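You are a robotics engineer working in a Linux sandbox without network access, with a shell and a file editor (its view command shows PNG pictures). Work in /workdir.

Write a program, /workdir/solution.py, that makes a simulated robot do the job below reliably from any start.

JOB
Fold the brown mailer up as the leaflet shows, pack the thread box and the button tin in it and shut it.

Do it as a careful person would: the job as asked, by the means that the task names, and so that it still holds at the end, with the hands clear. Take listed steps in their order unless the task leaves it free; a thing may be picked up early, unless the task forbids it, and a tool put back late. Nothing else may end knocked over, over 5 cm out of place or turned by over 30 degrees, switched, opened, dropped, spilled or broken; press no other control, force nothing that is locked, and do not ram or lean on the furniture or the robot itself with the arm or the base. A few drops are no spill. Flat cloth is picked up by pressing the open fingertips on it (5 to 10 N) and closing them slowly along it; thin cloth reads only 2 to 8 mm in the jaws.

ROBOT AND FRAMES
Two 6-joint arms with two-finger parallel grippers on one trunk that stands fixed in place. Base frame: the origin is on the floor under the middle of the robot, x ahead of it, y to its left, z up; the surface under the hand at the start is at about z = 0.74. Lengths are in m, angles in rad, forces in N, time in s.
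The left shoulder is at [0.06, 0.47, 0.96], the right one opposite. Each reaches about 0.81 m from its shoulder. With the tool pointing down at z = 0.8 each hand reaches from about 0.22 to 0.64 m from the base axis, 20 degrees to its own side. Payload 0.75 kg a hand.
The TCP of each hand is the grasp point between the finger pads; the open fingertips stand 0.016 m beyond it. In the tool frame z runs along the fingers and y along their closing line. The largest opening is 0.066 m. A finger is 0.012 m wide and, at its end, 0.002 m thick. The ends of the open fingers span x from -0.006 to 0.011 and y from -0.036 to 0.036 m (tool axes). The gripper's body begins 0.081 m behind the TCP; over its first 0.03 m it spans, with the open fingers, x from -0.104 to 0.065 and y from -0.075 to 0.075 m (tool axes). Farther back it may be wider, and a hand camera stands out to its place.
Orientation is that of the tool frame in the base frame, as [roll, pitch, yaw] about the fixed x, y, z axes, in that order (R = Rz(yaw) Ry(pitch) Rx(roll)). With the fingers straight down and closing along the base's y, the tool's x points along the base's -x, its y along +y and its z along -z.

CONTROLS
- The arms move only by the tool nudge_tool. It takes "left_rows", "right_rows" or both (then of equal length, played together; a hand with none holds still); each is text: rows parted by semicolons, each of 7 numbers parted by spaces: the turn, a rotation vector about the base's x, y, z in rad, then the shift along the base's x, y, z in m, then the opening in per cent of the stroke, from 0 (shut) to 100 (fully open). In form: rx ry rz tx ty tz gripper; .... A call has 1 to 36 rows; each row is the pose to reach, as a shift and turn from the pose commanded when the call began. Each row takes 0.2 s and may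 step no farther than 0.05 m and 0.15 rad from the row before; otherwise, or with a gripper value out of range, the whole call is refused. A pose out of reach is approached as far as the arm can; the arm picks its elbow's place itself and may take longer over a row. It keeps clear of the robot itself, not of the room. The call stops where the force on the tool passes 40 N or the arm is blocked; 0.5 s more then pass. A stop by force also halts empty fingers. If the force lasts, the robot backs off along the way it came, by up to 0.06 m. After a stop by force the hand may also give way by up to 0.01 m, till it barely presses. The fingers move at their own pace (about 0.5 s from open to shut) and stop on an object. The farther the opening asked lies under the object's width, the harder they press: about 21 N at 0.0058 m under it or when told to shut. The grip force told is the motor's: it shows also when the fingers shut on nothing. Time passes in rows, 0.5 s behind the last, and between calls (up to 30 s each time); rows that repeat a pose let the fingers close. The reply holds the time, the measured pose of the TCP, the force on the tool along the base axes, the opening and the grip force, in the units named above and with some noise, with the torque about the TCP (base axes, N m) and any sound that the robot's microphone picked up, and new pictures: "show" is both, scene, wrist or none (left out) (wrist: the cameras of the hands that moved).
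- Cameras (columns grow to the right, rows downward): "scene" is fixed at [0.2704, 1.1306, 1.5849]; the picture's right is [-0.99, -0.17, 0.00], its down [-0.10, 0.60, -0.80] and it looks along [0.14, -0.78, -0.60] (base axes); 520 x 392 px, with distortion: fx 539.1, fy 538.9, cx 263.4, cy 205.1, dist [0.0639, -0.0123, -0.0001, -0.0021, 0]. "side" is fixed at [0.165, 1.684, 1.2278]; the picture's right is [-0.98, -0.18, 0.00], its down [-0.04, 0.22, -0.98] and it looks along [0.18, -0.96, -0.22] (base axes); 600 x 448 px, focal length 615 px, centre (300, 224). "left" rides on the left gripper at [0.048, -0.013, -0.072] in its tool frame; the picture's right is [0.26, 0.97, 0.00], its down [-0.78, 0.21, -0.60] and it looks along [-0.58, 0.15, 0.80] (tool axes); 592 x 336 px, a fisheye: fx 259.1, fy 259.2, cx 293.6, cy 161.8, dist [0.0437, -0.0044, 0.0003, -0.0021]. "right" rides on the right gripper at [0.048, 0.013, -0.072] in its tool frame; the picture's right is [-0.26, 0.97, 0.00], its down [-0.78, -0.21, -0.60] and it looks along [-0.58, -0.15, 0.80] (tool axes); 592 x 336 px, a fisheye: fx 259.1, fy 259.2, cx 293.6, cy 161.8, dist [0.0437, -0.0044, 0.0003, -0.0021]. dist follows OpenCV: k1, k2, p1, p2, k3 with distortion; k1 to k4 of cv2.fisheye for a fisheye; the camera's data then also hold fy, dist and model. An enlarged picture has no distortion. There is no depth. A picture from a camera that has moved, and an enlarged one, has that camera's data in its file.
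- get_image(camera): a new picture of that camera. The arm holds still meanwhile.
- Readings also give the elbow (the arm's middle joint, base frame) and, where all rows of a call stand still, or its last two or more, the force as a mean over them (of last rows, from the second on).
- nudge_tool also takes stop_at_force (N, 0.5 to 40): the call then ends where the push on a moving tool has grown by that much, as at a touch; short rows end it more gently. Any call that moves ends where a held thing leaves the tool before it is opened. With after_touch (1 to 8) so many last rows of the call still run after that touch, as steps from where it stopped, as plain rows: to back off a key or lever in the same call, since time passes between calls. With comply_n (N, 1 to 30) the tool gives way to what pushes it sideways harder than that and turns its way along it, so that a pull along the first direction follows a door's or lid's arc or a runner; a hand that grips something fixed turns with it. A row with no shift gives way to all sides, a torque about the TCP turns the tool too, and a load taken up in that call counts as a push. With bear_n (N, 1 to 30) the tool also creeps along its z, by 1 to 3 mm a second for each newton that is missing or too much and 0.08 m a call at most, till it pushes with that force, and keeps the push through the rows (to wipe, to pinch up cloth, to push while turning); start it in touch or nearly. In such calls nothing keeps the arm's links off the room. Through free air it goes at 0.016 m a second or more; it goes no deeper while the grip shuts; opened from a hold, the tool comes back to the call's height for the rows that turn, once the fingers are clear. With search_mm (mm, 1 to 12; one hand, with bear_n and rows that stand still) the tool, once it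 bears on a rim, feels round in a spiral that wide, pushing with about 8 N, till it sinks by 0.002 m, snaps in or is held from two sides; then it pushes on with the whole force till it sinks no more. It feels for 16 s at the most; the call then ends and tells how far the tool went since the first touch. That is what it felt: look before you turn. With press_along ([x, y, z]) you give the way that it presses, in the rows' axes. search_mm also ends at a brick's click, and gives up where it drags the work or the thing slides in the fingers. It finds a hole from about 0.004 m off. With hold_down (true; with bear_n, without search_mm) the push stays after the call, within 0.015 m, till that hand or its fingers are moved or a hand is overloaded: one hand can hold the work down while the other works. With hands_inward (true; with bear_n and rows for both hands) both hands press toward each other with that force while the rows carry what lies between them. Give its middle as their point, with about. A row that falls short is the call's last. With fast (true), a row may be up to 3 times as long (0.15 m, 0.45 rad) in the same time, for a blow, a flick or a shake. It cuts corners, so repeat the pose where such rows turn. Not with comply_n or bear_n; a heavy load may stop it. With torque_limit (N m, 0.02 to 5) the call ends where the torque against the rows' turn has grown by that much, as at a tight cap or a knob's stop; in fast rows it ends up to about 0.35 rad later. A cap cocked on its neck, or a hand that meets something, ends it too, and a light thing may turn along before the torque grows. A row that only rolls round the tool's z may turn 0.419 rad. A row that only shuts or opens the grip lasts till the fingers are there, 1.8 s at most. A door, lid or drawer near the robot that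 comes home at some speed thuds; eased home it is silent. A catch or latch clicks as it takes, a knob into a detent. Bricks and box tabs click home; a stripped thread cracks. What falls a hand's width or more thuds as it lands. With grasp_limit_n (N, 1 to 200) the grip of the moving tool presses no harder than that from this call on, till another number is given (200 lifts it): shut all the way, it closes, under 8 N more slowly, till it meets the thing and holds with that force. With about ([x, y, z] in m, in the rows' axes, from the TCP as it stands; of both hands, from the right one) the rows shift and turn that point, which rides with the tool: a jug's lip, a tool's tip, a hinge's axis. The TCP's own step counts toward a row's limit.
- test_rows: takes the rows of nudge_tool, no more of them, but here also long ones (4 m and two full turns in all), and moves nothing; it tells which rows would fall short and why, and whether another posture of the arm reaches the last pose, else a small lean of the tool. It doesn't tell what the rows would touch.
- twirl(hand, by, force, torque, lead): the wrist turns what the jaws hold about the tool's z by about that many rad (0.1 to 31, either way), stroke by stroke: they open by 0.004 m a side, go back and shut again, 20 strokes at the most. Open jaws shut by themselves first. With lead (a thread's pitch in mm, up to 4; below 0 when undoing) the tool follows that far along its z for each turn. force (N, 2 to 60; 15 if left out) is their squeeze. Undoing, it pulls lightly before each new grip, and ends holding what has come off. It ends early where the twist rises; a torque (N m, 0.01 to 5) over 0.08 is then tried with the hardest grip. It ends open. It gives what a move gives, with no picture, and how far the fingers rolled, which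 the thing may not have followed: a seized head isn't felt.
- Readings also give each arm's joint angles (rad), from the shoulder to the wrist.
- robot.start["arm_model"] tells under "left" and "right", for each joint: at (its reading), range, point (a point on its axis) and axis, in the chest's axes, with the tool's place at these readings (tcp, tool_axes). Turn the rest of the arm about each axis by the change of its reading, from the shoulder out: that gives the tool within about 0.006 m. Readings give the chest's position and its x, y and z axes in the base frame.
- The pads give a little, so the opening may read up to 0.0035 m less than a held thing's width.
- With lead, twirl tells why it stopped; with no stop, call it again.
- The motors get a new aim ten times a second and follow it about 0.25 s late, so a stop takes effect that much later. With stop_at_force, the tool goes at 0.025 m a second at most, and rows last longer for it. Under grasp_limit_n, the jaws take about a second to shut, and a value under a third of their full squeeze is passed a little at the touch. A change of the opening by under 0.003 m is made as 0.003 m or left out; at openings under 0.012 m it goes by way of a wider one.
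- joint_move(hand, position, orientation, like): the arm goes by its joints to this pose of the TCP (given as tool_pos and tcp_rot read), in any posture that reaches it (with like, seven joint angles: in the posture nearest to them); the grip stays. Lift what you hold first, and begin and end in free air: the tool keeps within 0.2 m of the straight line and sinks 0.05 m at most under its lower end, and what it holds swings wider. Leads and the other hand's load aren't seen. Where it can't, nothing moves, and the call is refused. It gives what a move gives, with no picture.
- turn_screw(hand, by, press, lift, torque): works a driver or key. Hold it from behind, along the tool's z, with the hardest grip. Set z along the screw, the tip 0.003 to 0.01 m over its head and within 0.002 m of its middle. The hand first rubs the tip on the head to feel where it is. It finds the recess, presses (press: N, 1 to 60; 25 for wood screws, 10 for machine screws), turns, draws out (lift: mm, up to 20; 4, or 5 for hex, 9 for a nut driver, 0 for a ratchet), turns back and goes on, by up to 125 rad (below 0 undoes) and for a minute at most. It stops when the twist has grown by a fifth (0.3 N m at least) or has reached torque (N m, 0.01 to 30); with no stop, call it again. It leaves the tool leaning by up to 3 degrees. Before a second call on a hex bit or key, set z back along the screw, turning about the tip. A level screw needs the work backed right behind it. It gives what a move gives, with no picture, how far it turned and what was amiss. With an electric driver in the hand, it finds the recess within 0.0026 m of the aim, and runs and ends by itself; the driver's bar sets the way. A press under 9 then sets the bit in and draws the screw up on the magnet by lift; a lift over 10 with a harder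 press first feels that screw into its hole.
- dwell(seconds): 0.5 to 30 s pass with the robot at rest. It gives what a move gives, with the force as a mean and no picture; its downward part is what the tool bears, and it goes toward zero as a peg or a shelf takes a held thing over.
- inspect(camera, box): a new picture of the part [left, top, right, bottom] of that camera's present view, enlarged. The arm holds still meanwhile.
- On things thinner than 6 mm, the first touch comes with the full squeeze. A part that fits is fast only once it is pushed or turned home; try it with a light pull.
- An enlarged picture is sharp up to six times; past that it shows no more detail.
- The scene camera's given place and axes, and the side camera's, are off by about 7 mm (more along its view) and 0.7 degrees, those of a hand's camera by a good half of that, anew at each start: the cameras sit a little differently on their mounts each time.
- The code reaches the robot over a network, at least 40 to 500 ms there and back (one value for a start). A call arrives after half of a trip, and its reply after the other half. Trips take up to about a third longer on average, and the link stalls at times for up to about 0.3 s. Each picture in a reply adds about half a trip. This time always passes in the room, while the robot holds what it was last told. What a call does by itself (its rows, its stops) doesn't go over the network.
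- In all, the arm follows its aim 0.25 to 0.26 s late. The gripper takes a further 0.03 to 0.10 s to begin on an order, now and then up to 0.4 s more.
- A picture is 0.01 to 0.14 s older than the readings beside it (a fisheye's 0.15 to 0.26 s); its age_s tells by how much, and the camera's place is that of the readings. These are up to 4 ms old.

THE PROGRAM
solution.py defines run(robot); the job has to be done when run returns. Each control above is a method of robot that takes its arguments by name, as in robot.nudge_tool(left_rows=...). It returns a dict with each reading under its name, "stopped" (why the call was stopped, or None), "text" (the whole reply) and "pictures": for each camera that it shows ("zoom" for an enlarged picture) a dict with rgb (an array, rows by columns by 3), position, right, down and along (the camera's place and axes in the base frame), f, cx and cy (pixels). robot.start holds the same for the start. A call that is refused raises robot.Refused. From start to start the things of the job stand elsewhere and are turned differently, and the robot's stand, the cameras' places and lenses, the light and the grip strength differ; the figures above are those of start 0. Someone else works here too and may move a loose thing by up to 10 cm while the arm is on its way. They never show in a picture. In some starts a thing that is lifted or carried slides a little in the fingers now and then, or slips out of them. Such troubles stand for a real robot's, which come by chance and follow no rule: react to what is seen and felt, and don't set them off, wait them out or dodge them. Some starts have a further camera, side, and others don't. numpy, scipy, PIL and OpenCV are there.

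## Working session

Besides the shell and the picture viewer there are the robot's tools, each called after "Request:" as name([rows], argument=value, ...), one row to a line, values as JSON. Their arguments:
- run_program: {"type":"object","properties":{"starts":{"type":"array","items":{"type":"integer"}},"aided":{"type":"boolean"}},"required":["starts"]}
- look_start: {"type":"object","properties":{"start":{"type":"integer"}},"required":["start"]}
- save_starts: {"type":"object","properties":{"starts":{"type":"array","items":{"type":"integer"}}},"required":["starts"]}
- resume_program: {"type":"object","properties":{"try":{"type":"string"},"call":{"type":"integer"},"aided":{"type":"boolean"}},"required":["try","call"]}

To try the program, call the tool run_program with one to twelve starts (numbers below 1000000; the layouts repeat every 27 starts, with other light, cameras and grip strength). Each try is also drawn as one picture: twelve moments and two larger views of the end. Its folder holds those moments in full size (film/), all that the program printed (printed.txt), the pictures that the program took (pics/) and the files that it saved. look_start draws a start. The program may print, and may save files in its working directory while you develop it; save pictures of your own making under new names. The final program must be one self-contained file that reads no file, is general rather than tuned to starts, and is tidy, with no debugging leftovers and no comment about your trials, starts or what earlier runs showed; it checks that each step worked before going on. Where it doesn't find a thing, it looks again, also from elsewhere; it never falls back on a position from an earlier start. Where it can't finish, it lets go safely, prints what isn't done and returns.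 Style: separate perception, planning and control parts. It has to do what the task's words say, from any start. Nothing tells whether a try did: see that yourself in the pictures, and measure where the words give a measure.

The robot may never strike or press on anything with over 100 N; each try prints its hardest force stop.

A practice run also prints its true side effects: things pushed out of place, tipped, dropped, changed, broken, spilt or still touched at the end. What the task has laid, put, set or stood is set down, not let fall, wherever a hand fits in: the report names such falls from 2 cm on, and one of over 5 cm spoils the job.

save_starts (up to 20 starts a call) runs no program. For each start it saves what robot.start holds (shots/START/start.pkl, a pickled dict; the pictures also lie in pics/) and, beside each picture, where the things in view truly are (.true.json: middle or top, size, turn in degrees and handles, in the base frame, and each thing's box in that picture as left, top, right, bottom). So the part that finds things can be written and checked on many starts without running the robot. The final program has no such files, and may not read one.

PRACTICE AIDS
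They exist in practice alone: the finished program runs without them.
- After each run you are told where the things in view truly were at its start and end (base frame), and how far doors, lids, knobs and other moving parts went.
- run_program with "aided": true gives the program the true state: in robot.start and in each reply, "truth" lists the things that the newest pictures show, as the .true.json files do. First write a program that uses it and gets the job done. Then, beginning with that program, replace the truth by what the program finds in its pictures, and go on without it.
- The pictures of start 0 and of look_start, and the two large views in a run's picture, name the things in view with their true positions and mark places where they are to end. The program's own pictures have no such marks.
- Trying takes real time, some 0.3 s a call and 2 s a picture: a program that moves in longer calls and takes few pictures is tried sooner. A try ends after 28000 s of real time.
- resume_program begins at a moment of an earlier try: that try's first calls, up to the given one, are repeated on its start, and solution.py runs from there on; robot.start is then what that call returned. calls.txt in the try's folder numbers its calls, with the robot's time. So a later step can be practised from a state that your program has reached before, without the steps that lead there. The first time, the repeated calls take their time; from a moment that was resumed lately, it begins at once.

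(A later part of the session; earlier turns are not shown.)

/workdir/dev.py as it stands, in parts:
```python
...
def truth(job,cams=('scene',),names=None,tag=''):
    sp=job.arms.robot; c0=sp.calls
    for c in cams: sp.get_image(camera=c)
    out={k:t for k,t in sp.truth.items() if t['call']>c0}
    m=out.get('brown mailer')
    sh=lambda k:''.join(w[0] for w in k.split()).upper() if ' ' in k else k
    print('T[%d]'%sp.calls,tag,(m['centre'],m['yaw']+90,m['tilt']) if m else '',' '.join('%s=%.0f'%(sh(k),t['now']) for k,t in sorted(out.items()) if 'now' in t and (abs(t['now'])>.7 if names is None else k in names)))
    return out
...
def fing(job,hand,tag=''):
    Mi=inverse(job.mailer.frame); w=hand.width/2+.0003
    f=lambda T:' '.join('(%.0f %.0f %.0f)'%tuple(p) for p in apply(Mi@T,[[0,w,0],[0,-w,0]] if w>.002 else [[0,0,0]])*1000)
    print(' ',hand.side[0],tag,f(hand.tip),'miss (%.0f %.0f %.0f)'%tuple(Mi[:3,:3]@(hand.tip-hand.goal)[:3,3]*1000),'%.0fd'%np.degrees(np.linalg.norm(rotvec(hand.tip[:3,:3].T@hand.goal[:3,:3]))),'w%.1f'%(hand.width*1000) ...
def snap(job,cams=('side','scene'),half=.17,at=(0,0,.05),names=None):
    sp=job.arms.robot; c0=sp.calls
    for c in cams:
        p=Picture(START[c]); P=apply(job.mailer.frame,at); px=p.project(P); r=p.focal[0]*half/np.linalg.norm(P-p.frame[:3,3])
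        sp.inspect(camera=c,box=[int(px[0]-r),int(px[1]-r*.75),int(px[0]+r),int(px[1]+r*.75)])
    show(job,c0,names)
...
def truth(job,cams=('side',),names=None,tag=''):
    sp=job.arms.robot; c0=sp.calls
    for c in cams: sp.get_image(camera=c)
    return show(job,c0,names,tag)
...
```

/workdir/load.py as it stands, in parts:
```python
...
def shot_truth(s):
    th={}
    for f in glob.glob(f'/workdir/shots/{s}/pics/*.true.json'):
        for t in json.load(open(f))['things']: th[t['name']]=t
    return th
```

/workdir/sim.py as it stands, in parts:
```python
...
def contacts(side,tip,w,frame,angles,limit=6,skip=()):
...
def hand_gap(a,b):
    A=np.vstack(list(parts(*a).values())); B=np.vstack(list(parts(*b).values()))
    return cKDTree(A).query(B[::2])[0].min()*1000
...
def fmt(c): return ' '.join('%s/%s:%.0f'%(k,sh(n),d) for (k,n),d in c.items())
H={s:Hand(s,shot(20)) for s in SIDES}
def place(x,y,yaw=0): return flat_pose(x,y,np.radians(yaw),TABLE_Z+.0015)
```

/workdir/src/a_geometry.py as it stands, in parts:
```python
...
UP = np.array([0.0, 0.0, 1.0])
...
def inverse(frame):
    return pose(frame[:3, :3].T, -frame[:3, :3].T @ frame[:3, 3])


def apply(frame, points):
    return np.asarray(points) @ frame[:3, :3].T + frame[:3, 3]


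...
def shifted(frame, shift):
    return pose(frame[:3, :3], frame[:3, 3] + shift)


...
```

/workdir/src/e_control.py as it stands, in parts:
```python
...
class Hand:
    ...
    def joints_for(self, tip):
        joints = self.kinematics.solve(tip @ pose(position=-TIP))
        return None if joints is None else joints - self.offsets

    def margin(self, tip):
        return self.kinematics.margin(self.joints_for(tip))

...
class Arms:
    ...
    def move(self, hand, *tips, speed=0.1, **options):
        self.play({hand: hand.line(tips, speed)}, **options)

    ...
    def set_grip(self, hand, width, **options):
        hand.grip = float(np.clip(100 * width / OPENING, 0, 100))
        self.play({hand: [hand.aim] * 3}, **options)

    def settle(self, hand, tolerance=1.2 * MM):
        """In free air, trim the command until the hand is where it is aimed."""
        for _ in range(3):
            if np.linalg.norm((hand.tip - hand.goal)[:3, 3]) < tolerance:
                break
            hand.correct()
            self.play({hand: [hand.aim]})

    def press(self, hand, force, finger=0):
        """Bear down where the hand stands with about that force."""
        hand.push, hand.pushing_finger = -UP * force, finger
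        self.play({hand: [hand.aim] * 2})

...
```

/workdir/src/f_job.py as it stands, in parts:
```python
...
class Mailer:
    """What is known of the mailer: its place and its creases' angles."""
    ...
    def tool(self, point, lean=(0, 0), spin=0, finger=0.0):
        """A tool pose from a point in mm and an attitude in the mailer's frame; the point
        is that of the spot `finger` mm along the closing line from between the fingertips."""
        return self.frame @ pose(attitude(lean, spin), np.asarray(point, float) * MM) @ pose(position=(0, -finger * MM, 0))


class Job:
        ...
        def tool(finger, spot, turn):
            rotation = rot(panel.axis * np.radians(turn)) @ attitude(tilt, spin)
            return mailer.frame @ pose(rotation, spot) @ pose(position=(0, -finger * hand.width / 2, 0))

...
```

```bash
cd /workdir && cat src/c_perception.py dev.py sim.py build.py sheet.py load.py
```

```text
# ---------------------------------------------------------------- perception

class Picture:
    """A camera picture with its lens; `frame` is the best known pose of the camera."""

    def __init__(self, data, frame=None):
        self.rgb = cv2.GaussianBlur(np.asarray(data["rgb"], np.float32), (0, 0), 0.6)
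        self.told = pose(np.array([data["right"], data["down"], data["along"]], float).T, data["position"])
        self.told[:3, :3] = Rotation.from_matrix(self.told[:3, :3]).as_matrix()
        self.frame = self.told if frame is None else frame
        self.focal = np.array([data["f"], data.get("fy", data["f"])])
        self.centre = np.array([data["cx"], data["cy"]])
        self.model, self.dist = data.get("model"), data.get("dist")
        self.bright = self.rgb.max(2)
        self.warmth = self.rgb[..., 0] - self.rgb[..., 2]

    def lens(self, points):
        """Pixels of points given in the camera's axes."""
        d = self.dist
        if self.model == "fisheye":
            radius = np.maximum(np.linalg.norm(points[..., :2], axis=-1), 1e-9)
            angle = np.minimum(np.arctan2(radius, points[..., 2]), 1.5)
            a2 = angle ** 2
            xy = points[..., :2] * (angle * (1 + a2 * (d[0] + a2 * (d[1] + a2 * (d[2] + a2 * d[3])))) / radius)[..., None]
        else:
            xy = np.clip(points[..., :2] / np.maximum(points[..., 2:], 1e-3), -1.5, 1.5)
            if d is not None:
                x, y, r2 = xy[..., 0], xy[..., 1], (xy ** 2).sum(-1)
                k = 1 + r2 * (d[0] + r2 * (d[1] + r2 * d[4]))
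                xy = np.stack([x * k + 2 * d[2] * x * y + d[3] * (r2 + 2 * x * x),
                               y * k + d[2] * (r2 + 2 * y * y) + 2 * d[3] * x * y], -1)
        return xy * self.focal + self.centre

    def project(self, points):
        return self.lens(apply(inverse(self.frame), points))

    def shows(self, pixels, border=3):
        height, width = self.bright.shape
        within = (pixels > border).all(-1) & (pixels < np.array([width, height]) - 1 - border).all(-1)
        if self.model == "fisheye":
            within &= np.linalg.norm(pixels - self.centre, axis=-1) < 0.485 * width
        return within


def sample(image, pixels):
    return map_coordinates(image, [pixels[..., 1], pixels[..., 0]], order=1, mode="nearest")


def image_normals(picture, view, points, tangents):
    """Pixels of points on an edge, seen through `view`, and the edge's normals there."""
    pixels = picture.lens(apply(view, points))
    along = unit(picture.lens(apply(view, points + 0.5 * MM * tangents)) - pixels)
    return pixels, np.stack([-along[:, 1], along[:, 0]], 1)


def peak_of(scores, steps):
    """Place and height of each row's highest score."""
    rows, k = np.arange(len(scores)), scores.argmax(1).clip(1, scores.shape[1] - 2)
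    before, top, after = scores[rows, k - 1], scores[rows, k], scores[rows, k + 1]
    part = np.clip(0.5 * (before - after) / np.minimum(before - 2 * top + after, -1e-6), -1, 1)
    return steps[k] + part * (steps[1] - steps[0]), top * (before > 0) * (after > 0)


MOUNT_SPREAD = np.array([0.005] * 3 + [0.004] * 3)


def find_mount(picture, mount):
    """The hand camera's place on the tool, from the open fingers in its picture.
    Returns the place and a square root of its information, or None."""
    points, tangents = finger_border()
    view = inverse(mount)
    pixels, normals = image_normals(picture, view, points, tangents)
    dark = np.minimum(picture.bright, 140)
    shifts = np.stack(np.meshgrid(*[np.arange(-36.0, 37)] * 2), -1).reshape(-1, 1, 2)
    target = pixels.copy()
    for finger in np.split(np.arange(len(points)), 2):
        at, out = pixels[finger] + shifts, 3 * normals[finger]
        target[finger] += shifts[(sample(dark, at + out) - sample(dark, at - out)).sum(1).argmax()]

    def seen(x):
        return picture.lens(apply(inverse(mount @ twist(x)), points))

    fit = least_squares(lambda x: np.r_[(seen(x) - target).ravel() / 4, x / MOUNT_SPREAD],
                        np.zeros(6), x_scale=MOUNT_SPREAD)
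    for reach in (6, 3, 2):
        pixels, normals = image_normals(picture, inverse(mount @ twist(fit.x)), points, tangents)
        steps = np.arange(-reach, reach + 0.1, 0.25)
        line = pixels[:, None] + steps[:, None] * normals[:, None]
        offset, height = peak_of(sample(picture.bright, line + normals[:, None])
                                 - sample(picture.bright, line - normals[:, None]), steps)
        good, target = height > 25, pixels + offset[:, None] * normals
        fit = least_squares(lambda x: np.r_[((seen(x) - target) * normals).sum(1)[good] / 1.2, x / MOUNT_SPREAD],
                            fit.x, x_scale=MOUNT_SPREAD, loss="soft_l1")
    if good.sum() < 55 or np.median(np.abs(fit.fun[:-6])) > 0.6:
        return None
    return mount @ twist(fit.x), np.linalg.cholesky(fit.jac.T @ fit.jac).T


BORDER, BORDER_NORMALS = blank_border()


def card_evidence(picture, points):
    """Near 1 where the picture shows card, near -1 where it shows the table, else 0."""
    pixels = picture.project(points)
    rgb = np.stack([sample(picture.rgb[..., k], pixels) for k in range(3)], -1)
    bright = rgb.max(-1) + 1
    evidence = np.clip(((rgb[..., 0] - rgb[..., 2]) / bright - 0.08) / 0.15, -1, 1)
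    return evidence * (bright > 70) * picture.shows(pixels)


def search_blank(pictures, centre, reach, yaws):
    """Best place of the flat blank on the table near `centre`, and its score up to 1."""
    cell, half = 3 * MM, 0.29
    steps = np.arange(-reach - half, reach + half, cell)
    grid = np.stack([*np.meshgrid(centre[0] + steps, centre[1] + steps, indexing="ij"),
                     np.full((len(steps),) * 2, TABLE_Z + CARD)], -1)
    evidence = np.mean([card_evidence(p, grid) for p in pictures], axis=0).astype(np.float32)
    size, best = int(2 * half / cell), (-1.0, None)
    for yaw in yaws:
        pattern = np.zeros((size, size), np.float32)
        for depth in (-14, -7, 7, 14):
            spots = (BORDER - depth * MM * BORDER_NORMALS) @ rot(UP * yaw).T
            np.add.at(pattern, tuple(np.round((spots[:, :2] + half) / cell).astype(int).T), np.sign(depth))
        scores = cv2.matchTemplate(evidence, pattern, cv2.TM_CCORR) / (4 * len(BORDER))
        i, j = np.unravel_index(scores.argmax(), scores.shape)
        if scores[i, j] > best[0]:
            best = scores[i, j], flat_pose(*grid[i, j, :2] + half, yaw, TABLE_Z + CARD / 2)
    return best[1], best[0]


def fit_blank(picture, mailer):
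    """The camera's pose in the mailer's frame, from the flat blank's border.
    Returns the pose and its covariance (as a twist in the camera's axes), or None."""
    camera = inverse(mailer) @ picture.frame
    tangents = np.cross(BORDER_NORMALS, UP)
    for reach in (14, 9, 5, 3, 2):
        pixels, normals = image_normals(picture, inverse(camera), BORDER, tangents)
        outward = picture.lens(apply(inverse(camera), BORDER + MM * BORDER_NORMALS)) - pixels
        normals *= np.sign((outward * normals).sum(1))[:, None]
        steps = np.arange(-reach, reach + 0.1, 0.5)
        line, n = pixels[:, None] + steps[:, None] * normals[:, None], normals[:, None]
        card_to_table = ((sample(picture.warmth, line - 3 * n) > 25) & (sample(picture.warmth, line + 3 * n) < 12)
                         & (sample(picture.bright, line + 3 * n) > 70))
        offset, height = peak_of((sample(picture.warmth, line - n) - sample(picture.warmth, line + n)) * card_to_table, steps)
        good = (height > 15) & picture.shows(pixels)
        if good.sum() < 50:
            return None
        target = pixels + offset[:, None] * normals

        def misses(x):
            seen = picture.lens(apply(inverse(camera @ twist(x)), BORDER[good]))
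            return ((seen - target[good]) * normals[good]).sum(1)

        fit = least_squares(misses, np.zeros(6), loss="cauchy", f_scale=max(0.5, reach / 6), x_scale=[0.1] * 3 + [0.02] * 3)
        camera = camera @ twist(fit.x)
    if np.median(np.abs(fit.fun)) > 0.6:
        return None
    return camera, np.linalg.inv(fit.jac.T @ fit.jac + 1e-3 * np.eye(6))


def calibrate(hands, views, mailers):
    """Fit the arms' joint offsets, the cameras' mounts and the places of the blank to the
    views, each a tuple (side, joints, index of the blank's place, camera pose, covariance).
    Updates the hands and returns the places and each view's miss."""
    slack = np.diag(np.square([0.003] * 3 + [0.0008] * 3))
    weights = [np.linalg.cholesky(np.linalg.inv(view[4] + slack)).T for view in views]
    sides = list(hands)

    def unpack(x):
        arms = {side: x[12 * i:12 * i + 12] for i, side in enumerate(sides)}
        places = [shifted(m @ twist([0, 0, p[2], p[0], p[1], 0]), UP * (TABLE_Z + CARD / 2 + x[24] - m[2, 3]))
                  for m, p in zip(mailers, x[25:].reshape(-1, 3))]
        return arms, places

    def misses(x):
        arms, places = unpack(x)
        out = []
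        for (side, joints, place, camera, _), weight in zip(views, weights):
            hand, arm = hands[side], arms[side]
            model = hand.kinematics.forward(joints + arm[:6]) @ hand.seen_mount @ twist(arm[6:])
            miss = inverse(places[place] @ camera) @ model
            out.append(weight @ np.r_[rotvec(miss[:3, :3]), miss[:3, 3]])
        for side, arm in arms.items():
            out += [arm[:6] / [0.012, 0.012, 0.012, 0.04, 0.04, 0.04], hands[side].mount_weight @ arm[6:]]
        return np.concatenate(out + [x[24:25] / 0.003, x[25:] / 0.2])

    fit = least_squares(misses, np.zeros(25 + 3 * len(mailers)), loss="soft_l1", f_scale=2.0, x_scale=0.01)
    arms, places = unpack(fit.x)
    for side, arm in arms.items():
        hands[side].offsets, hands[side].mount = arm[:6], hands[side].seen_mount @ twist(arm[6:])
    return places, np.linalg.norm(fit.fun[:6 * len(views)].reshape(-1, 6), axis=1)


# ---- development harness
import pickle, zlib, base64, json
np.set_printoptions(precision=1, suppress=True, linewidth=200)
class Spy:
    def __init__(s, robot, calls=0): s._r=robot; s.start=robot.start; s.Refused=robot.Refused; s.calls=calls; s.log=[]; s.truth={}; s.arms=None; s._t(robot.start)
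    def _t(s,r):
        for t in r.get('truth',[]): s.truth[t['name'].replace('brown mailer ','')]=dict(t,call=s.calls)
    def __getattr__(s,n):
        f=getattr(s._r,n)
        def g(**kw):
            r=f(**kw); s.calls+=1; s._t(r)
            e=dict(call=s.calls,fn=n,kw={k:v for k,v in kw.items() if not k.endswith('rows')},moved=[k[:-5] for k in kw if k.endswith('rows')],r={k:v for k,v in r.items() if k!='pictures'})
            if s.arms: e['hands']={k:dict(aim=h.aim.copy(),cmd=h.command.copy(),heading=h.heading.copy(),trim=h.trim.copy(),offsets=h.offsets.copy(),mount=h.mount.copy(),joints=h.joints.copy()) for k,h in s.arms.hands.items()}
            s.log.append(e)
            if 'text' in r:
                for l in r['text'].split('\n'):
                    if any(w in l for w in('sound','click','thud','heard')): print('  [%d] %s'%(s.calls,l))
            return r
        return g
def dumpobj(o):
    if isinstance(o,(Hand,Kinematics,Arms)) or type(o).__name__ in('Job','Mailer','Good'):
        return ('@',type(o).__name__,{k:dumpobj(v) for k,v in o.__dict__.items() if k not in('robot','reply','left','right')})
    if isinstance(o,dict): return {k:dumpobj(v) for k,v in o.items()}
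    if isinstance(o,Picture): return None
    return o
def loadobj(o):
    if isinstance(o,tuple) and len(o)==3 and isinstance(o[0],str) and o[0]=='@':
        x=object.__new__(globals()[o[1]]); x.__dict__.update({k:loadobj(v) for k,v in o[2].items()})
        if o[1]=='Hand':
            for k,v in dict(push=np.zeros(3),pushing_finger=0).items(): x.__dict__.setdefault(k,v)
        if o[1]=='Arms': x.left,x.right=x.hands['left'],x.hands['right']
        return x
    if isinstance(o,dict): return {k:loadobj(v) for k,v in o.items()}
    return o
def checkpoint(job,name):
    sp=job.arms.robot; pickle.dump((sp.calls,dumpobj(job)),open(f'ck_{name}.pkl','wb')); print('CK',name,sp.calls)
def begin(robot):
    if STATE:
        calls,o=pickle.loads(zlib.decompress(base64.b64decode(STATE))); job=loadobj(o); sp=Spy(robot,calls); job.arms.robot=sp; job.arms.reply=None
    else:
        sp=Spy(robot); job=Job(sp)
    sp.arms=job.arms; return job
def truth(job,cams=('scene',),names=None,tag=''):
    sp=job.arms.robot; c0=sp.calls
    for c in cams: sp.get_image(camera=c)
    out={k:t for k,t in sp.truth.items() if t['call']>c0}
    m=out.get('brown mailer')
    sh=lambda k:''.join(w[0] for w in k.split()).upper() if ' ' in k else k
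    print('T[%d]'%sp.calls,tag,(m['centre'],m['yaw']+90,m['tilt']) if m else '',' '.join('%s=%.0f'%(sh(k),t['now']) for k,t in sorted(out.items()) if 'now' in t and (abs(t['now'])>.7 if names is None else k in names)))
    return out
def rel(job,hand):
    M=inverse(job.mailer.frame); return '%s tip %s goal %s F %s w %.1f'%(hand.side[0],apply(M,hand.tip[:3,3])*1000,apply(M,hand.goal[:3,3])*1000,M[:3,:3]@hand.force,hand.width*1000)
def fing(job,hand,tag=''):
    Mi=inverse(job.mailer.frame); w=hand.width/2+.0003
    f=lambda T:' '.join('(%.0f %.0f %.0f)'%tuple(p) for p in apply(Mi@T,[[0,w,0],[0,-w,0]] if w>.002 else [[0,0,0]])*1000)
    print(' ',hand.side[0],tag,f(hand.tip),'miss (%.0f %.0f %.0f)'%tuple(Mi[:3,:3]@(hand.tip-hand.goal)[:3,3]*1000),'%.0fd'%np.degrees(np.linalg.norm(rotvec(hand.tip[:3,:3].T@hand.goal[:3,:3]))),'w%.1f'%(hand.width*1000),'F(%.0f %.0f %.0f)'%tuple(Mi[:3,:3]@hand.force),end=' ')
def snap(job,cams=('side','scene'),half=.17,at=(0,0,.05),names=None):
    sp=job.arms.robot; c0=sp.calls
    for c in cams:
        p=Picture(START[c]); P=apply(job.mailer.frame,at); px=p.project(P); r=p.focal[0]*half/np.linalg.norm(P-p.frame[:3,3])
        sp.inspect(camera=c,box=[int(px[0]-r),int(px[1]-r*.75),int(px[0]+r),int(px[1]+r*.75)])
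    show(job,c0,names)
def show(job,c0,names=None,tag=''):
    sp=job.arms.robot
    out={k:t for k,t in sp.truth.items() if t['call']>c0}
    m=out.get('brown mailer')
    sh=lambda k:''.join(w[0] for w in k.split()).upper() if ' ' in k else k
    print('T[%d]'%sp.calls,tag,'(%.0f %.0f %.0f y%.0f t%.0f)'%(*np.array(m['centre'])*1000,m['yaw']+90,m['tilt']) if m else '',' '.join('%s=%.0f'%(sh(k),t['now']) for k,t in sorted(out.items()) if 'now' in t and (abs(t['now'])>2 if names is None else sh(k) in names)))
    return out
def truth(job,cams=('side',),names=None,tag=''):
    sp=job.arms.robot; c0=sp.calls
    for c in cams: sp.get_image(camera=c)
    return show(job,c0,names,tag)
def true_frame(job):
    m=job.arms.robot.truth['brown mailer']; job.mailer.frame=flat_pose(*m['centre'][:2],np.radians(m['yaw']+90),job.mailer.frame[2,3])
START={}
def run(robot):
    job=begin(robot)
    START.update({c:dict(d,rgb=np.zeros((4,4,3))) for c,d in CAMS.items()})
    try: experiment(job)
    except Failure as e: print('FAILURE',e)
    finally: checkpoint(job,'end'); pickle.dump(job.arms.robot.log,open('log.pkl','wb'))
from load import *
from scipy.spatial import cKDTree, ConvexHull
def surf(V,step=3.):
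    V=np.array(V,float); H=ConvexHull(V); out=[]
    for s in H.simplices:
        a,b,c=V[s]; n=int(max(np.linalg.norm(b-a),np.linalg.norm(c-a),np.linalg.norm(c-b))/step)+1
        out+=[a+(b-a)*i/n+(c-a)*j/n for i in range(n+1) for j in range(n+1-i)]
    P=np.array(out); _,k=np.unique(np.round(P/step*1.3),axis=0,return_index=True); return np.vstack([V,P[k]])
def slab(*levels): return [(x-2.5,y,-h) for h,xs,ys in levels for x in xs for y in ys]
FING=surf(slab((0,(-2.4,7.5),(.3,2.5)),(62,(-26,20),(6,27)),(86,(-20,16),(6,27))),2.)
BODY={'rail':surf(slab((86,(-27,27),(-76,76)),(116,(-27,27),(-76,76))),5),'motor':surf(slab((116,(-35,30),(-25,25)),(225,(-35,30),(-28,28))),7),
      'd405':surf(slab((113,(-110,-62),(-22,22)),(158,(-100,-30),(-22,22))),6)}
CAM={s:surf(slab((80,(40,66),(-13*k-12,-13*k+12)),(105,(27,62),(-13*k-12,-13*k+12))),5) for s,k in SIDES.items()}
def parts(side,tip,w):
    P={'f+':FING+[0,w/2,0],'f-':(FING+[0,w/2,0])*[1,-1,1],'cam':CAM[side],**BODY}
    return {k:apply(tip,v*MM) for k,v in P.items()}
def arm_points(hand,q):
    _,pts,_=hand.kinematics.chain(q); return np.linspace(pts[2],pts[4],12)
def panel_dist(name,frame,P):
    q=apply(inverse(frame),P); o=PANELS[name].outline[:,:2]; a=o; d=np.roll(o,-1,0)-o
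    t=np.clip(((q[:,None,:2]-a)*d).sum(-1)/(d*d).sum(-1),0,1); e=np.linalg.norm(q[:,None,:2]-a-t[...,None]*d,axis=-1).min(1)
    e=np.where(inside_outline(PANELS[name].outline,q),0,e); z=np.abs(q[:,2])-.0015
    return np.where(e>0,np.hypot(e,np.maximum(z,0)),z)
def platform_dist(P):
    return np.hypot(np.maximum(P[:,0]-.17,0),np.maximum(P[:,2]-.833,0)+np.maximum(.785-P[:,2],0)).min()
def contacts(side,tip,w,frame,angles,limit=6,skip=()):
    out={}; F=panel_frames(angles)
    for k,P in parts(side,tip,w).items():
        z=(P[:,2].min()-TABLE_Z)*1000
        if z<limit and k[0]!='f': out[k,'table']=z
        d=platform_dist(P)*1000
        if d<12: out[k,'PLAT']=d
        c=P.mean(0); r=np.linalg.norm(P-c,axis=1).max()
        for n in PANELS:
            if n in skip: continue
            f=frame@F[n]
            if panel_dist(n,f,c[None])[0]>r+limit*MM: continue
            d=panel_dist(n,f,P).min()*1000
            if d<limit: out[k,n]=d
    return out
def hand_gap(a,b):
    A=np.vstack(list(parts(*a).values())); B=np.vstack(list(parts(*b).values()))
    return cKDTree(A).query(B[::2])[0].min()*1000
def sh(n): return ''.join(w[0] for w in n.split()).upper() if ' ' in n else n
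def fmt(c): return ' '.join('%s/%s:%.0f'%(k,sh(n),d) for (k,n),d in c.items())
H={s:Hand(s,shot(20)) for s in SIDES}
def place(x,y,yaw=0): return flat_pose(x,y,np.radians(yaw),TABLE_Z+.0015)
import sys,glob,zlib,base64,pickle
# build.py final | build.py exp.py [checkpoint.pkl]
src=''.join(open(f).read() for f in sorted(glob.glob('src/*.py')))
if sys.argv[1]!='final':
    st=''
    if len(sys.argv)>2:
        b=open(sys.argv[2],'rb').read(); st=base64.b64encode(zlib.compress(b)).decode(); print('resume at call',pickle.loads(b)[0])
    import json; cams={c:json.load(open('start0/pics/000_%s.json'%c)) for c in('scene','side')}
    if len(sys.argv)>2:
        n=sys.argv[2].split('_start')[1].split('/')[0]
        cams.update({c:json.load(open(f)) for c in cams for f in glob.glob('shots/%s/pics/000_%s.json'%(n,c))})
    src+='\nCAMS=%r\nSTATE=%r\n'%(cams,st)+open('dev.py').read()+open(sys.argv[1]).read()
compile(src,'solution.py','exec')
open('solution.py','w').write(src.rstrip()+'\n')
import sys,glob,os
from tools import sheet
# sheet.py run [cols] [width] [from] [to] [pattern]
a=sys.argv+[None]*6; d=sorted(glob.glob('runs/%03d_*'%int(a[1])))[0]
f=sorted(glob.glob(d+'/pics/*%s.png'%(a[6] or 'zoom*')))[int(a[4] or 0):int(a[5] or 99)]
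print([os.path.basename(x)[:-4] for x in f]); sheet(f,'v/a.png',int(a[2] or 4),int(a[3] or 400))
import glob,pickle
exec(''.join(open(f).read() for f in sorted(glob.glob('/workdir/src/*.py'))))
STATE=''
exec(open('/workdir/dev.py').read())
from tools import load as loadpic, sheet
def shot(s): return pickle.load(open(f'/workdir/shots/{s}/start.pkl','rb'))
def shot_truth(s):
    th={}
    for f in glob.glob(f'/workdir/shots/{s}/pics/*.true.json'):
        for t in json.load(open(f))['things']: th[t['name']]=t
    return th
```

View /workdir/start0/pics/000_scene.png

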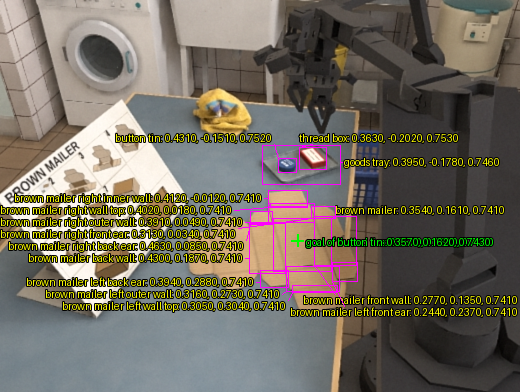

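```bash
cd /workdir && cat > t.py <<'E'
from sim import *
def arc(e,a,r,v,off=-1.5):
    a=np.radians(a); return (e*(51.5+r*np.cos(a)-off*np.sin(a)),v,r*np.sin(a)+off*np.cos(a))
for yc in (.12,.15,.205):
  M=Mailer(place(.365,yc)); L,R=H['left'],H['right']
  hold=M.tool((-15,-140,1.5),(-30,-30),30); print(yc,R.margin(hold))
  for a,v,le,sp in [(70,62,(0,55),-60),(92,60,(10,50),-85),(105,35,(25,38),-105),(122,5,(25,25),-135),(135,0,(18,20),-155),(150,0,(12,15),-170),(162,0,(5,15),-175)]:
    T=M.tool(arc(1,a,73,v,-2.5),le,sp,33.3); ang={'back':a,'left wing':19,'lid':max(0,(a-90)/5)}
    print(a,'%.2f'%L.margin(T),np.degrees(L.joints_for(T)) if L.joints_for(T) is not None else None,fmt(contacts('left',T,.066,M.frame,ang)),'|',fmt(contacts('right',hold,0,M.frame,ang,skip=('right outer','right top'))),'gap %.0f'%hand_gap(('left',T,.066),('right',hold,0)))
E
python t.py
```

```text
0.12 0.16323941697497918
70 0.71 [  18.8   29.6  114.4   80.8   51.7 -104.8] f+/LW:-1 rail/LW:0 | f-/RI:3 gap 205
92 0.73 [  19.4   28.2  113.8   68.5   55.7 -116.1] f+/lid:-0 f+/LW:-1 f-/LW:3 rail/LW:3 | f-/RI:3 gap 194
105 0.65 [  24.1   33.   100.2   50.    66.6 -110.1] f+/lid:-1 f+/LW:-0 f-/lid:-1 f-/tuck:3 f-/LW:-1 | f-/RI:3 gap 175
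122 0.62 [  31.4   34.3   95.3   38.1   65.5 -124.6] f+/lid:-1 f-/lid:-1 | f-/RI:3 gap 147
135 0.61 [  35.    32.    99.6   32.6   56.5 -140.3] f+/lid:-1 f-/lid:-1 | f-/RI:3 gap 124
150 0.45 [  38.5   31.1  102.8   25.8   49.1 -149. ] f+/lid:-1 f-/lid:-1 | f-/RI:3 gap 116
162 0.39 [  41.1   29.6  108.8   24.2   37.8 -152.7] f+/lid:-1 f-/lid:-1 | f-/RI:3 gap 103
0.15 0.14729367094848278
70 0.72 [  14.4   28.6  116.4   78.4   54.1 -106.7] f+/LW:-1 rail/LW:0 | f-/RI:3 gap 205
92 0.75 [  15.    27.1  115.9   66.4   57.8 -118.5] f+/lid:-0 f+/LW:-1 f-/LW:3 rail/LW:3 | f-/RI:3 gap 194
105 0.67 [  20.4   31.5  103.2   48.6   67.7 -113.2] f+/lid:-1 f+/LW:-0 f-/lid:-1 f-/tuck:3 f-/LW:-1 | f-/RI:3 gap 175
122 0.66 [  28.    32.2   99.4   37.4   65.5 -128.2] f+/lid:-1 f-/lid:-1 | f-/RI:3 gap 147
135 0.54 [  31.6   29.7  104.    32.4   56.  -144.1] f+/lid:-1 f-/lid:-1 | f-/RI:3 gap 124
150 0.38 [  35.2   28.7  107.5   26.1   48.1 -153.2] f+/lid:-1 f-/lid:-1 | f-/RI:3 gap 116
162 0.30 [  37.7   27.2  113.5   25.5   36.6 -157.6] f+/lid:-1 f-/lid:-1 | f-/RI:3 gap 103
0.205 0.17886294602424935
70 0.74 [   5.8   27.5  118.7   72.9   58.5 -109.6] f+/LW:-1 rail/LW:0 | f-/RI:3 gap 205
92 0.77 [   6.5   25.9  118.4   61.5   61.7 -122.4] f+/lid:-0 f+/LW:-1 f-/LW:3 rail/LW:3 | f-/RI:3 gap 194
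105 0.71 [  13.1   29.4  107.3   45.3   70.1 -118.5] f+/lid:-1 f+/LW:-0 f-/lid:-1 f-/tuck:3 f-/LW:-1 | f-/RI:3 gap 175
122 0.71 [  21.3   29.   105.5   35.4   66.  -134.5] f+/lid:-1 f-/lid:-1 | f-/RI:3 gap 147
135 0.42 [  24.8   26.3  110.6   31.4   55.9 -151.1] f+/lid:-1 f-/lid:-1 | f-/RI:3 gap 124
150 0.25 [  28.3   25.   114.6   26.2   47.  -160.9] f+/lid:-1 f-/lid:-1 | f-/RI:3 gap 116
162 0.14 [  30.5   23.6  120.9   27.4   35.3 -167. ] f+/lid:-1 f-/lid:-1 | f-/RI:3 gap 103
```

```bash
cd /workdir && cat > t.py <<'E'
from sim import *
def arc(e,a,r,v,off=-1.5):
    a=np.radians(a); return (e*(51.5+r*np.cos(a)-off*np.sin(a)),v,r*np.sin(a)+off*np.cos(a))
for yc in (.15,.205):
  M=Mailer(place(.365,yc)); L,R=H['left'],H['right']
  hold=M.tool((-15,-140,1.5),(-30,-30),30); print(yc,R.margin(hold))
  for a,v,le,sp in [(92,64,(10,50),-85),(96,66,(22,45),-110),(100,66,(30,35),-140),(103,64,(33,25),-165),(108,-10,(30,20),-165),(122,-20,(25,20),-165),(135,-20,(18,20),-165),(150,-20,(14,20),-165),(162,-20,(10,20),-165)]:
    T=M.tool(arc(1,a,73,v,-2.5),le,sp,33.3); ang={'back':a,'left wing':19,'lid':max(0,(a-90)/5)}
    print(a,'%.2f'%L.margin(T),np.degrees(L.joints_for(T)) if L.joints_for(T) is not None else None,fmt(contacts('left',T,.066,M.frame,ang)),'|',apply(inverse(M.frame)@T,[0,-.033,0])*1000,np.array(arc(1,a,73,v,-2.5)),'gap %.0f'%hand_gap(('left',T,.066),('right',hold,0)))
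E
python t.py
```

```text
0.15 0.14729367094848278
92 0.75 [  14.4   27.   116.2   66.1   58.  -118.8] f+/lid:3 f+/LW:-1 f-/LW:3 rail/LW:5 | [-13.2  65.   87.5] [51.5 64.  73. ] gap 198
96 0.67 [  13.4   31.5  107.5   53.8   68.  -130.4] f+/LW:-1 f-/LW:-1 | [-14.8  90.9  78.2] [46.4 66.  72.9] gap 209
100 0.48 [  14.8   35.4   98.5   42.1   75.2 -147.3] f+/LW:-1 f-/LW:-1 | [ -3.5 114.3  64.5] [41.3 66.  72.3] gap 221
103 0.22 [  17.5   38.3   90.9   33.2   79.8 -162.2] f+/LW:-1 f-/LW:-1 | [ 15.4 124.3  55.2] [37.5 64.  71.7] gap 211
108 0.43 [  28.    40.2   84.    32.1   77.  -150.4] f+/lid:-1 f-/lid:-1 | [10.8 51.8 57.7] [ 31.3 -10.   70.2] gap 131
122 0.42 [  30.9   36.3   91.4   32.3   68.1 -150.7] f+/lid:-1 f-/lid:-1 | [-5.4 41.5 49.1] [ 14.9 -20.   63.2] gap 112
135 0.40 [  33.3   31.9  100.4   32.4   56.6 -152. ] f+/lid:-1 f-/lid:-1 | [-18.1  41.1  37. ] [  1.6 -20.   53.4] gap 106
150 0.37 [  35.3   30.5  106.2   33.6   48.3 -153.5] f+/lid:-1 f-/lid:-1 | [-29.8  40.9  21. ] [-10.5 -20.   38.7] gap 107
162 0.35 [  37.1   30.   110.6   35.    40.6 -155.1] f+/lid:-1 f-/lid:-1 | [-36.   40.7   6.1] [-17.2 -20.   24.9] gap 99
0.205 0.17886294602424935
92 0.77 [   5.9   25.9  118.5   61.1   62.  -122.6] f+/lid:3 f+/LW:-1 f-/LW:3 rail/LW:5 | [-13.2  65.   87.5] [51.5 64.  73. ] gap 198
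96 0.69 [   5.6   30.4  109.8   49.4   71.2 -134.7] f+/LW:-1 f-/LW:-1 | [-14.8  90.9  78.2] [46.4 66.  72.9] gap 209
100 0.40 [   7.7   34.   101.4   38.3   77.4 -152.2] f+/LW:-1 f-/LW:-1 | [ -3.5 114.3  64.5] [41.3 66.  72.3] gap 221
103 0.13 [  10.8   36.3   94.8   29.8   80.8 -167.7] f+/LW:-1 f-/LW:-1 | [ 15.4 124.3  55.2] [37.5 64.  71.7] gap 211
108 0.32 [  22.    36.5   91.2   30.    76.6 -156.5] f+/lid:-1 f-/lid:-1 | [10.8 51.8 57.7] [ 31.3 -10.   70.2] gap 131
122 0.31 [  24.7   32.6   98.6   30.8   67.6 -157.1] f+/lid:-1 f-/lid:-1 | [-5.4 41.5 49.1] [ 14.9 -20.   63.2] gap 112
135 0.28 [  26.8   28.2  107.6   31.7   56.1 -159. ] f+/lid:-1 f-/lid:-1 | [-18.1  41.1  37. ] [  1.6 -20.   53.4] gap 106
150 0.24 [  28.5   26.9  113.5   33.7   47.8 -161.2] f+/lid:-1 f-/lid:-1 | [-29.8  40.9  21. ] [-10.5 -20.   38.7] gap 107
162 0.19 [  30.1   26.5  117.9   36.1   40.  -163.9] f+/lid:-1 f-/lid:-1 | [-36.   40.7   6.1] [-17.2 -20.   24.9] gap 99
```

```bash
cd /workdir && cat > t.py <<'E'
from sim import *
def arc(e,a,r,v,off=-1.5):
    a=np.radians(a); return (e*(51.5+r*np.cos(a)-off*np.sin(a)),v,r*np.sin(a)+off*np.cos(a))
for yc in (.15,.205):
  M=Mailer(place(.365,yc)); L,R=H['left'],H['right']
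  hold=M.tool((-15,-140,1.5),(-30,-30),30); print(yc,R.margin(hold))
  for a,v,le,sp in [(40,140,(20,60),-60),(40,62,(20,60),-60),(55,62,(20,58),-60),(75,60,(25,50),-70),(92,50,(32,40),-80),(105,10,(32,25),-90),(122,-20,(20,18),-90),(135,-20,(12,18),-90),(150,-20,(6,18),-90),(162,-20,(0,18),-90)]:
    T=M.tool(arc(1,a,68,v,-4),le,sp); ang={'back':max(a,50),'left wing':19,'lid':max(0,(a-90)/7)}
    print(a,'%.2f'%L.margin(T),np.degrees(L.joints_for(T)) if L.joints_for(T) is not None else None,fmt(contacts('left',T,0,M.frame,ang)),'gap %.0f'%hand_gap(('left',T,0),('right',hold,0)))
print([ (k,v) for k,v in shot_truth(20).items() if 'lid' in k or 'tuck' in k])
E
python t.py
```

```text
0.15 0.14729367094848278
40 0.33 [ -0.3  51.1  86.3  58.6  82.1 -91.2]  gap 302
40 0.32 [  9.1  51.9  84.4  64.7  77.  -87.2] f-/lid:0 f-/LW:-1 rail/LW:-1 gap 233
55 0.39 [  9.8  47.8  88.6  63.4  75.6 -86.3] f+/back:5 f+/lid:2 f+/LW:2 f-/back:5 f-/lid:-1 f-/LW:-1 rail/LW:0 gap 229
75 0.45 [ 12.4  44.1  89.   55.7  76.4 -86.7] f+/back:6 f+/lid:1 f+/LW:5 f-/back:6 f-/lid:-1 f-/LW:-1 rail/LW:1 gap 220
92 0.45 [ 16.8  44.   84.7  47.1  80.5 -84.2] f+/back:6 f+/lid:1 f-/lid:-1 f-/LW:3 gap 203
105 0.45 [ 26.4  44.4  77.5  36.5  80.6 -77.2] f+/lid:2 f-/lid:0 gap 142
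122 0.55 [ 34.9  38.2  84.8  28.7  66.5 -69. ] f+/lid:2 f-/lid:1 gap 78
135 0.65 [ 37.8  33.   94.9  27.1  53.7 -68.8] f+/lid:2 f-/lid:1 gap 60
150 0.67 [ 40.6  30.5 102.2  26.2  43.  -68.1] f+/lid:2 f-/lid:2 gap 51
162 0.49 [ 43.2  29.1 108.   24.5  32.8 -66.4] f+/lid:3 f-/lid:2 gap 48
0.205 0.17886294602424935
40 0.32 [ -6.9  51.6  85.2  53.9  86.2 -93.3]  gap 302
40 0.33 [  2.5  51.2  86.1  60.5  80.5 -90.2] f-/lid:0 f-/LW:-1 rail/LW:-1 gap 233
55 0.40 [  3.   47.   90.4  59.2  79.1 -89.5] f+/back:5 f+/lid:2 f+/LW:2 f-/back:5 f-/lid:-1 f-/LW:-1 rail/LW:0 gap 229
75 0.47 [  5.7  42.9  91.6  51.9  79.5 -90.8] f+/back:6 f+/lid:1 f+/LW:5 f-/back:6 f-/lid:-1 f-/LW:-1 rail/LW:1 gap 220
92 0.49 [ 10.4  42.1  88.7  43.8  82.6 -89.1] f+/back:6 f+/lid:1 f-/lid:-1 f-/LW:3 gap 203
105 0.51 [ 20.6  40.8  84.7  34.2  80.5 -83.3] f+/lid:2 f-/lid:0 gap 142
122 0.63 [ 29.2  33.6  93.5  28.2  65.  -75.7] f+/lid:2 f-/lid:1 gap 78
135 0.72 [ 31.8  28.5 103.4  27.7  52.3 -76.2] f+/lid:2 f-/lid:1 gap 60
150 0.64 [ 34.4  26.  110.8  28.2  41.4 -76.7] f+/lid:2 f-/lid:2 gap 51
162 0.46 [ 36.9  24.7 116.7  28.7  30.8 -76.9] f+/lid:3 f-/lid:2 gap 48
[('brown mailer lid', {'name': 'brown mailer lid', 'centre': [0.493, 0.123, 0.741], 'moves': 'turns', 'axis': [0.18, -0.98, 0.0], 'pivot': [0.444, 0.114, 0.741], 'now': -0.0, 'shut_open': [90.0, 0.0], 'box': [231, 111, 338, 175]})]
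```

```bash
cd /workdir && cat > t.py <<'E'
from load import *
for k,v in shot_truth(20).items(): print({a:b for a,b in v.items() if a not in('box','centre','axis','pivot')})
E
python t.py
cat > exp.py <<'E'
def arc(e,a,r,v,off=-1.5):
    a=np.radians(a); return (e*(51.5+r*np.cos(a)-off*np.sin(a)),v,r*np.sin(a)+off*np.cos(a))
def experiment(job):
    A=job.arms; L,R=A.left,A.right; M=job.mailer
    def hold(p,le,sp):
        R.push=np.zeros(3); A.move(R,shifted(R.goal,UP*.025),M.tool((*p,30),le,sp),M.tool((*p,12),le,sp),speed=.1); A.settle(R); A.move(R,M.tool((*p,4),le,sp),speed=.02); A.press(R,12); fing(job,R,'hold'); truth(job)
    S=lambda p,sp=0,le=(0,55):M.tool(p,le,sp,33.3)
    A.move(L,S(arc(1,35,73,64,-2.5),-30),S(arc(1,35,73,150,-2.5),-30),speed=.1); truth(job)
    A.set_grip(L,0)
    hold((-15,-140),(-30,-30),30)
    W=lambda a,v,le,sp:M.tool(arc(1,a,68,v,-4),le,sp)
    path=[(30,150,(20,55),-60),(30,62,(20,55),-60),(55,62,(20,55),-60),(75,60,(25,50),-70),(92,50,(32,40),-80),(105,10,(32,25),-90),(122,-20,(20,18),-90),(135,-20,(12,18),-90),(150,-20,(6,18),-90),(162,-20,(0,18),-90)]
    for i,j in ((0,3),(3,5),(5,7),(7,8),(8,10)):
        A.move(L,*[W(*p) for p in path[i:j]],speed=.07); fing(job,L,path[j-1][0]); snap(job,('side',))
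    A.move(L,*[W(*p) for p in [(135,-20,(12,18),-90),(105,-20,(32,25),-90),(80,-20,(38,25),-90),(75,160,(30,30),-90)]],speed=.08)
    fing(job,L,'out'); snap(job)
E
python build.py exp.py runs/028_start20/ck_relax.pkl
```

```text
{'name': 'brown mailer', 'size': [0.176, 0.103, 0.003], 'yaw': -80.0, 'tilt': 0, 'foot_top_z': [0.74, 0.743]}
{'name': 'thread box', 'size': [0.08, 0.046, 0.018], 'yaw': 24.0, 'tilt': 0, 'foot_top_z': [0.744, 0.762]}
{'name': 'brown mailer inside', 'top': [0.339, 0.095, 0.743], 'size': [0.132, 0.076], 'yaw': -80.0}
{'name': 'button tin', 'size': [0.053, 0.053, 0.017], 'yaw': 38.0, 'tilt': 0, 'foot_top_z': [0.744, 0.761]}
{'name': 'brown mailer back wall', 'moves': 'turns', 'now': -0.0, 'shut_open': [90.0, 0.0]}
{'name': 'brown mailer front wall', 'moves': 'turns', 'now': -0.0, 'shut_open': [90.0, 0.0]}
{'name': 'brown mailer left outer wall', 'moves': 'turns', 'now': -0.0, 'shut_open': [90.0, 0.0]}
{'name': 'brown mailer right outer wall', 'moves': 'turns', 'now': -0.0, 'shut_open': [90.0, 0.0]}
{'name': 'brown mailer left back ear', 'handles': [[0.388, 0.23, 0.741]], 'moves': 'turns', 'now': 0.0, 'shut_open': [90.0, 0.0]}
{'name': 'brown mailer left front ear', 'handles': [[0.238, 0.204, 0.741]], 'moves': 'turns', 'now': -0.0, 'shut_open': [90.0, 0.0]}
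{'name': 'brown mailer right back ear', 'handles': [[0.432, -0.014, 0.741]], 'moves': 'turns', 'now': 0.0, 'shut_open': [90.0, 0.0]}
{'name': 'brown mailer right front ear', 'handles': [[0.283, -0.041, 0.741]], 'moves': 'turns', 'now': -0.0, 'shut_open': [90.0, 0.0]}
{'name': 'brown mailer left wall top', 'moves': 'turns', 'now': -0.0, 'shut_open': [90.0, 0.0]}
{'name': 'brown mailer right wall top', 'moves': 'turns', 'now': -0.0, 'shut_open': [90.0, 0.0]}
{'name': 'brown mailer lid', 'moves': 'turns', 'now': -0.0, 'shut_open': [90.0, 0.0]}
{'name': 'brown mailer left inner wall', 'handles': [[0.299, 0.296, 0.741]], 'moves': 'turns', 'now': -0.0, 'shut_open': [90.0, 0.0]}
resume at call 83
```

Request:
resume_program(try="028_start20", call=83, aided=true)

```text
start 20: the program ran to its end; ended at 194 s after 19 calls; force stops 1, the hardest at 57 N; side effects: parcel back is still touched; parcel right side is still touched; parcel flap is still touched; picture: runs/029_start20/film.png
truly, at the start (base frame, m): brown mailer middle [0.335, 0.095, 0.741], turned -80.0 degrees; thread box middle [0.421, -0.202, 0.753], turned 24.0 degrees; brown mailer inside top [0.339, 0.095, 0.743], turned -80.0 degrees; button tin middle [0.461, -0.277, 0.752], turned 38.0 degrees; brown mailer back wall middle [0.415, 0.109, 0.741], turned to -0.0 degrees (shut 90.0, open 0.0); brown mailer front wall middle [0.256, 0.08, 0.741], turned to -0.0 degrees (shut 90.0, open 0.0); brown mailer left outer wall middle [0.314, 0.211, 0.741], turned to -0.0 degrees (shut 90.0, open 0.0); brown mailer right outer wall middle [0.356, -0.022, 0.741], turned to -0.0 degrees (shut 90.0, open 0.0); brown mailer left back ear middle [0.394, 0.214, 0.741], turned to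 0.0 degrees (shut 90.0, open 0.0); brown mailer left front ear middle [0.238, 0.186, 0.741], turned to -0.0 degrees (shut 90.0, open 0.0); brown mailer right back ear middle [0.432, 0.003, 0.741], turned to 0.0 degrees (shut 90.0, open 0.0); brown mailer right front ear middle [0.276, -0.025, 0.741], turned to -0.0 degrees (shut 90.0, open 0.0); brown mailer left wall top middle [0.308, 0.243, 0.741], turned to -0.0 degrees (shut 90.0, open 0.0); brown mailer right wall top middle [0.362, -0.054, 0.741], turned to -0.0 degrees (shut 90.0, open 0.0); brown mailer lid middle [0.493, 0.123, 0.741], turned to -0.0 degrees (shut 90.0, open 0.0); brown mailer left inner wall middle [0.303, 0.275, 0.741], turned to -0.0 degrees (shut 90.0, open 0.0)
truly, at the end (base frame, m): brown mailer middle [0.384, 0.138, 0.763], turned -94.0 degrees; thread box middle [0.421, -0.202, 0.753], turned 24.0 degrees; brown mailer inside top [0.388, 0.138, 0.764], turned -94.0 degrees; button tin middle [0.461, -0.277, 0.752], turned 38.0 degrees; brown mailer right wall top middle [0.374, -0.01, 0.742], turned to 1.3 degrees (shut 90.0, open 0.0); brown mailer right outer wall middle [0.376, 0.023, 0.741], turned to 14.0 degrees (shut 90.0, open 0.0); brown mailer right inner wall middle [0.372, -0.042, 0.742], turned to 0.0 degrees (shut 90.0, open 0.0); brown mailer lid middle [0.373, 0.117, 0.85], turned to -14.2 degrees (shut 90.0, open 0.0); brown mailer back wall middle [0.415, 0.131, 0.785], turned to 130.7 degrees (shut 90.0, open 0.0); brown mailer left lid wing middle [0.372, 0.212, 0.87], turned to 20.5 degrees (shut 90.0, open 0.0); brown mailer right back ear middle [0.414, 0.026, 0.762], turned to -17.2 degrees (shut 90.0, open 0.0); brown mailer right lid wing middle [0.366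, 0.022, 0.826], turned to 0.0 degrees (shut 90.0, open 0.0); brown mailer right front ear middle [0.297, 0.039, 0.742], turned to 13.0 degrees (shut 90.0, open 0.0); brown mailer left back ear middle [0.423, 0.235, 0.81], turned to -0.6 degrees (shut 90.0, open 0.0); brown mailer left outer wall middle [0.391, 0.253, 0.79], turned to -1.9 degrees (shut 90.0, open 0.0); brown mailer left wall top middle [0.393, 0.285, 0.797], turned to -0.1 degrees (shut 90.0, open 0.0)
truly, parts that move: brown mailer back wall turns from 90 (shut) to 0 (open) degrees: -0 at the start, -0 to 140.3 on the way, 130.7 at the end; brown mailer front wall turns from 90 (shut) to 0 (open) degrees: -0 at the start, -0 to -0 on the way, 0 at the end; brown mailer left outer wall turns from 90 (shut) to 0 (open) degrees: -0 at the start, -3 to -0 on the way, -1.9 at the end; brown mailer right outer wall turns from 90 (shut) to 0 (open) degrees: -0 at the start, -0 to 16.3 on the way, 14 at the end; brown mailer left back ear turns from 90 (shut) to 0 (open) degrees: 0 at the start, -5.4 to 0.1 on the way, -0.6 at the end; brown mailer left front ear turns from 90 (shut) to 0 (open) degrees: -0 at the start, -0 to -0 on the way, 0 at the end; brown mailer right back ear turns from 90 (shut) to 0 (open) degrees: 0 at the start, -19.4 to 0 on the way, -17.2 at the end; brown mailer right front ear turns from 90 (shut) to 0 (open) degrees: -0 at the start, -0 to 15.2 on the way, 13 at the end
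T[85]  (362 151 741 y4 t0) BW=39 LLW=20
  r hold (-16 -139 5) miss (-1 1 1) 1d w0.0 F(-0 -2 16) T[93]  (362 150 742 y4 t0) BW=38 LLW=20
  l 55 (94 64 52) miss (-0 2 -2) 0d w0.0 F(11 -1 -8) T[95]  (362 150 746 y4 t3) BW=58 LLW=23 RFE=2 ROW=3
  l 92 (59 56 70) miss (6 6 2) 1d w0.0 F(-1 2 -5) T[97]  (357 150 749 y6 t4) BW=80 LLW=20 RFE=2 ROW=3
  l 122 (65 21 82) miss (47 41 22) 5d w0.0 F(7 23 22) T[99]  (379 143 759 y-2 t8) BW=102 LLW=20 RBE=-4 ROW=4 RWT=6 TF=-2
  l 135 (41 6 74) miss (35 26 23) 5d w0.0 F(4 21 26) T[101]  (388 137 766 y-6 t16) BW=140 LBE=-5 LLW=22 lid=-27 RFE=15 ROW=16
FAILURE a move fell short: stopped in row 3 (left hand): the force on the tool passed its limit at 57 N (the readings are from after the stop); the commanded pose is now the measured one
CK end 102
```

```bash
cd /workdir && python sheet.py 29 3 500
```

```text
['124_zoom', '126_zoom', '129_zoom', '131_zoom']
```

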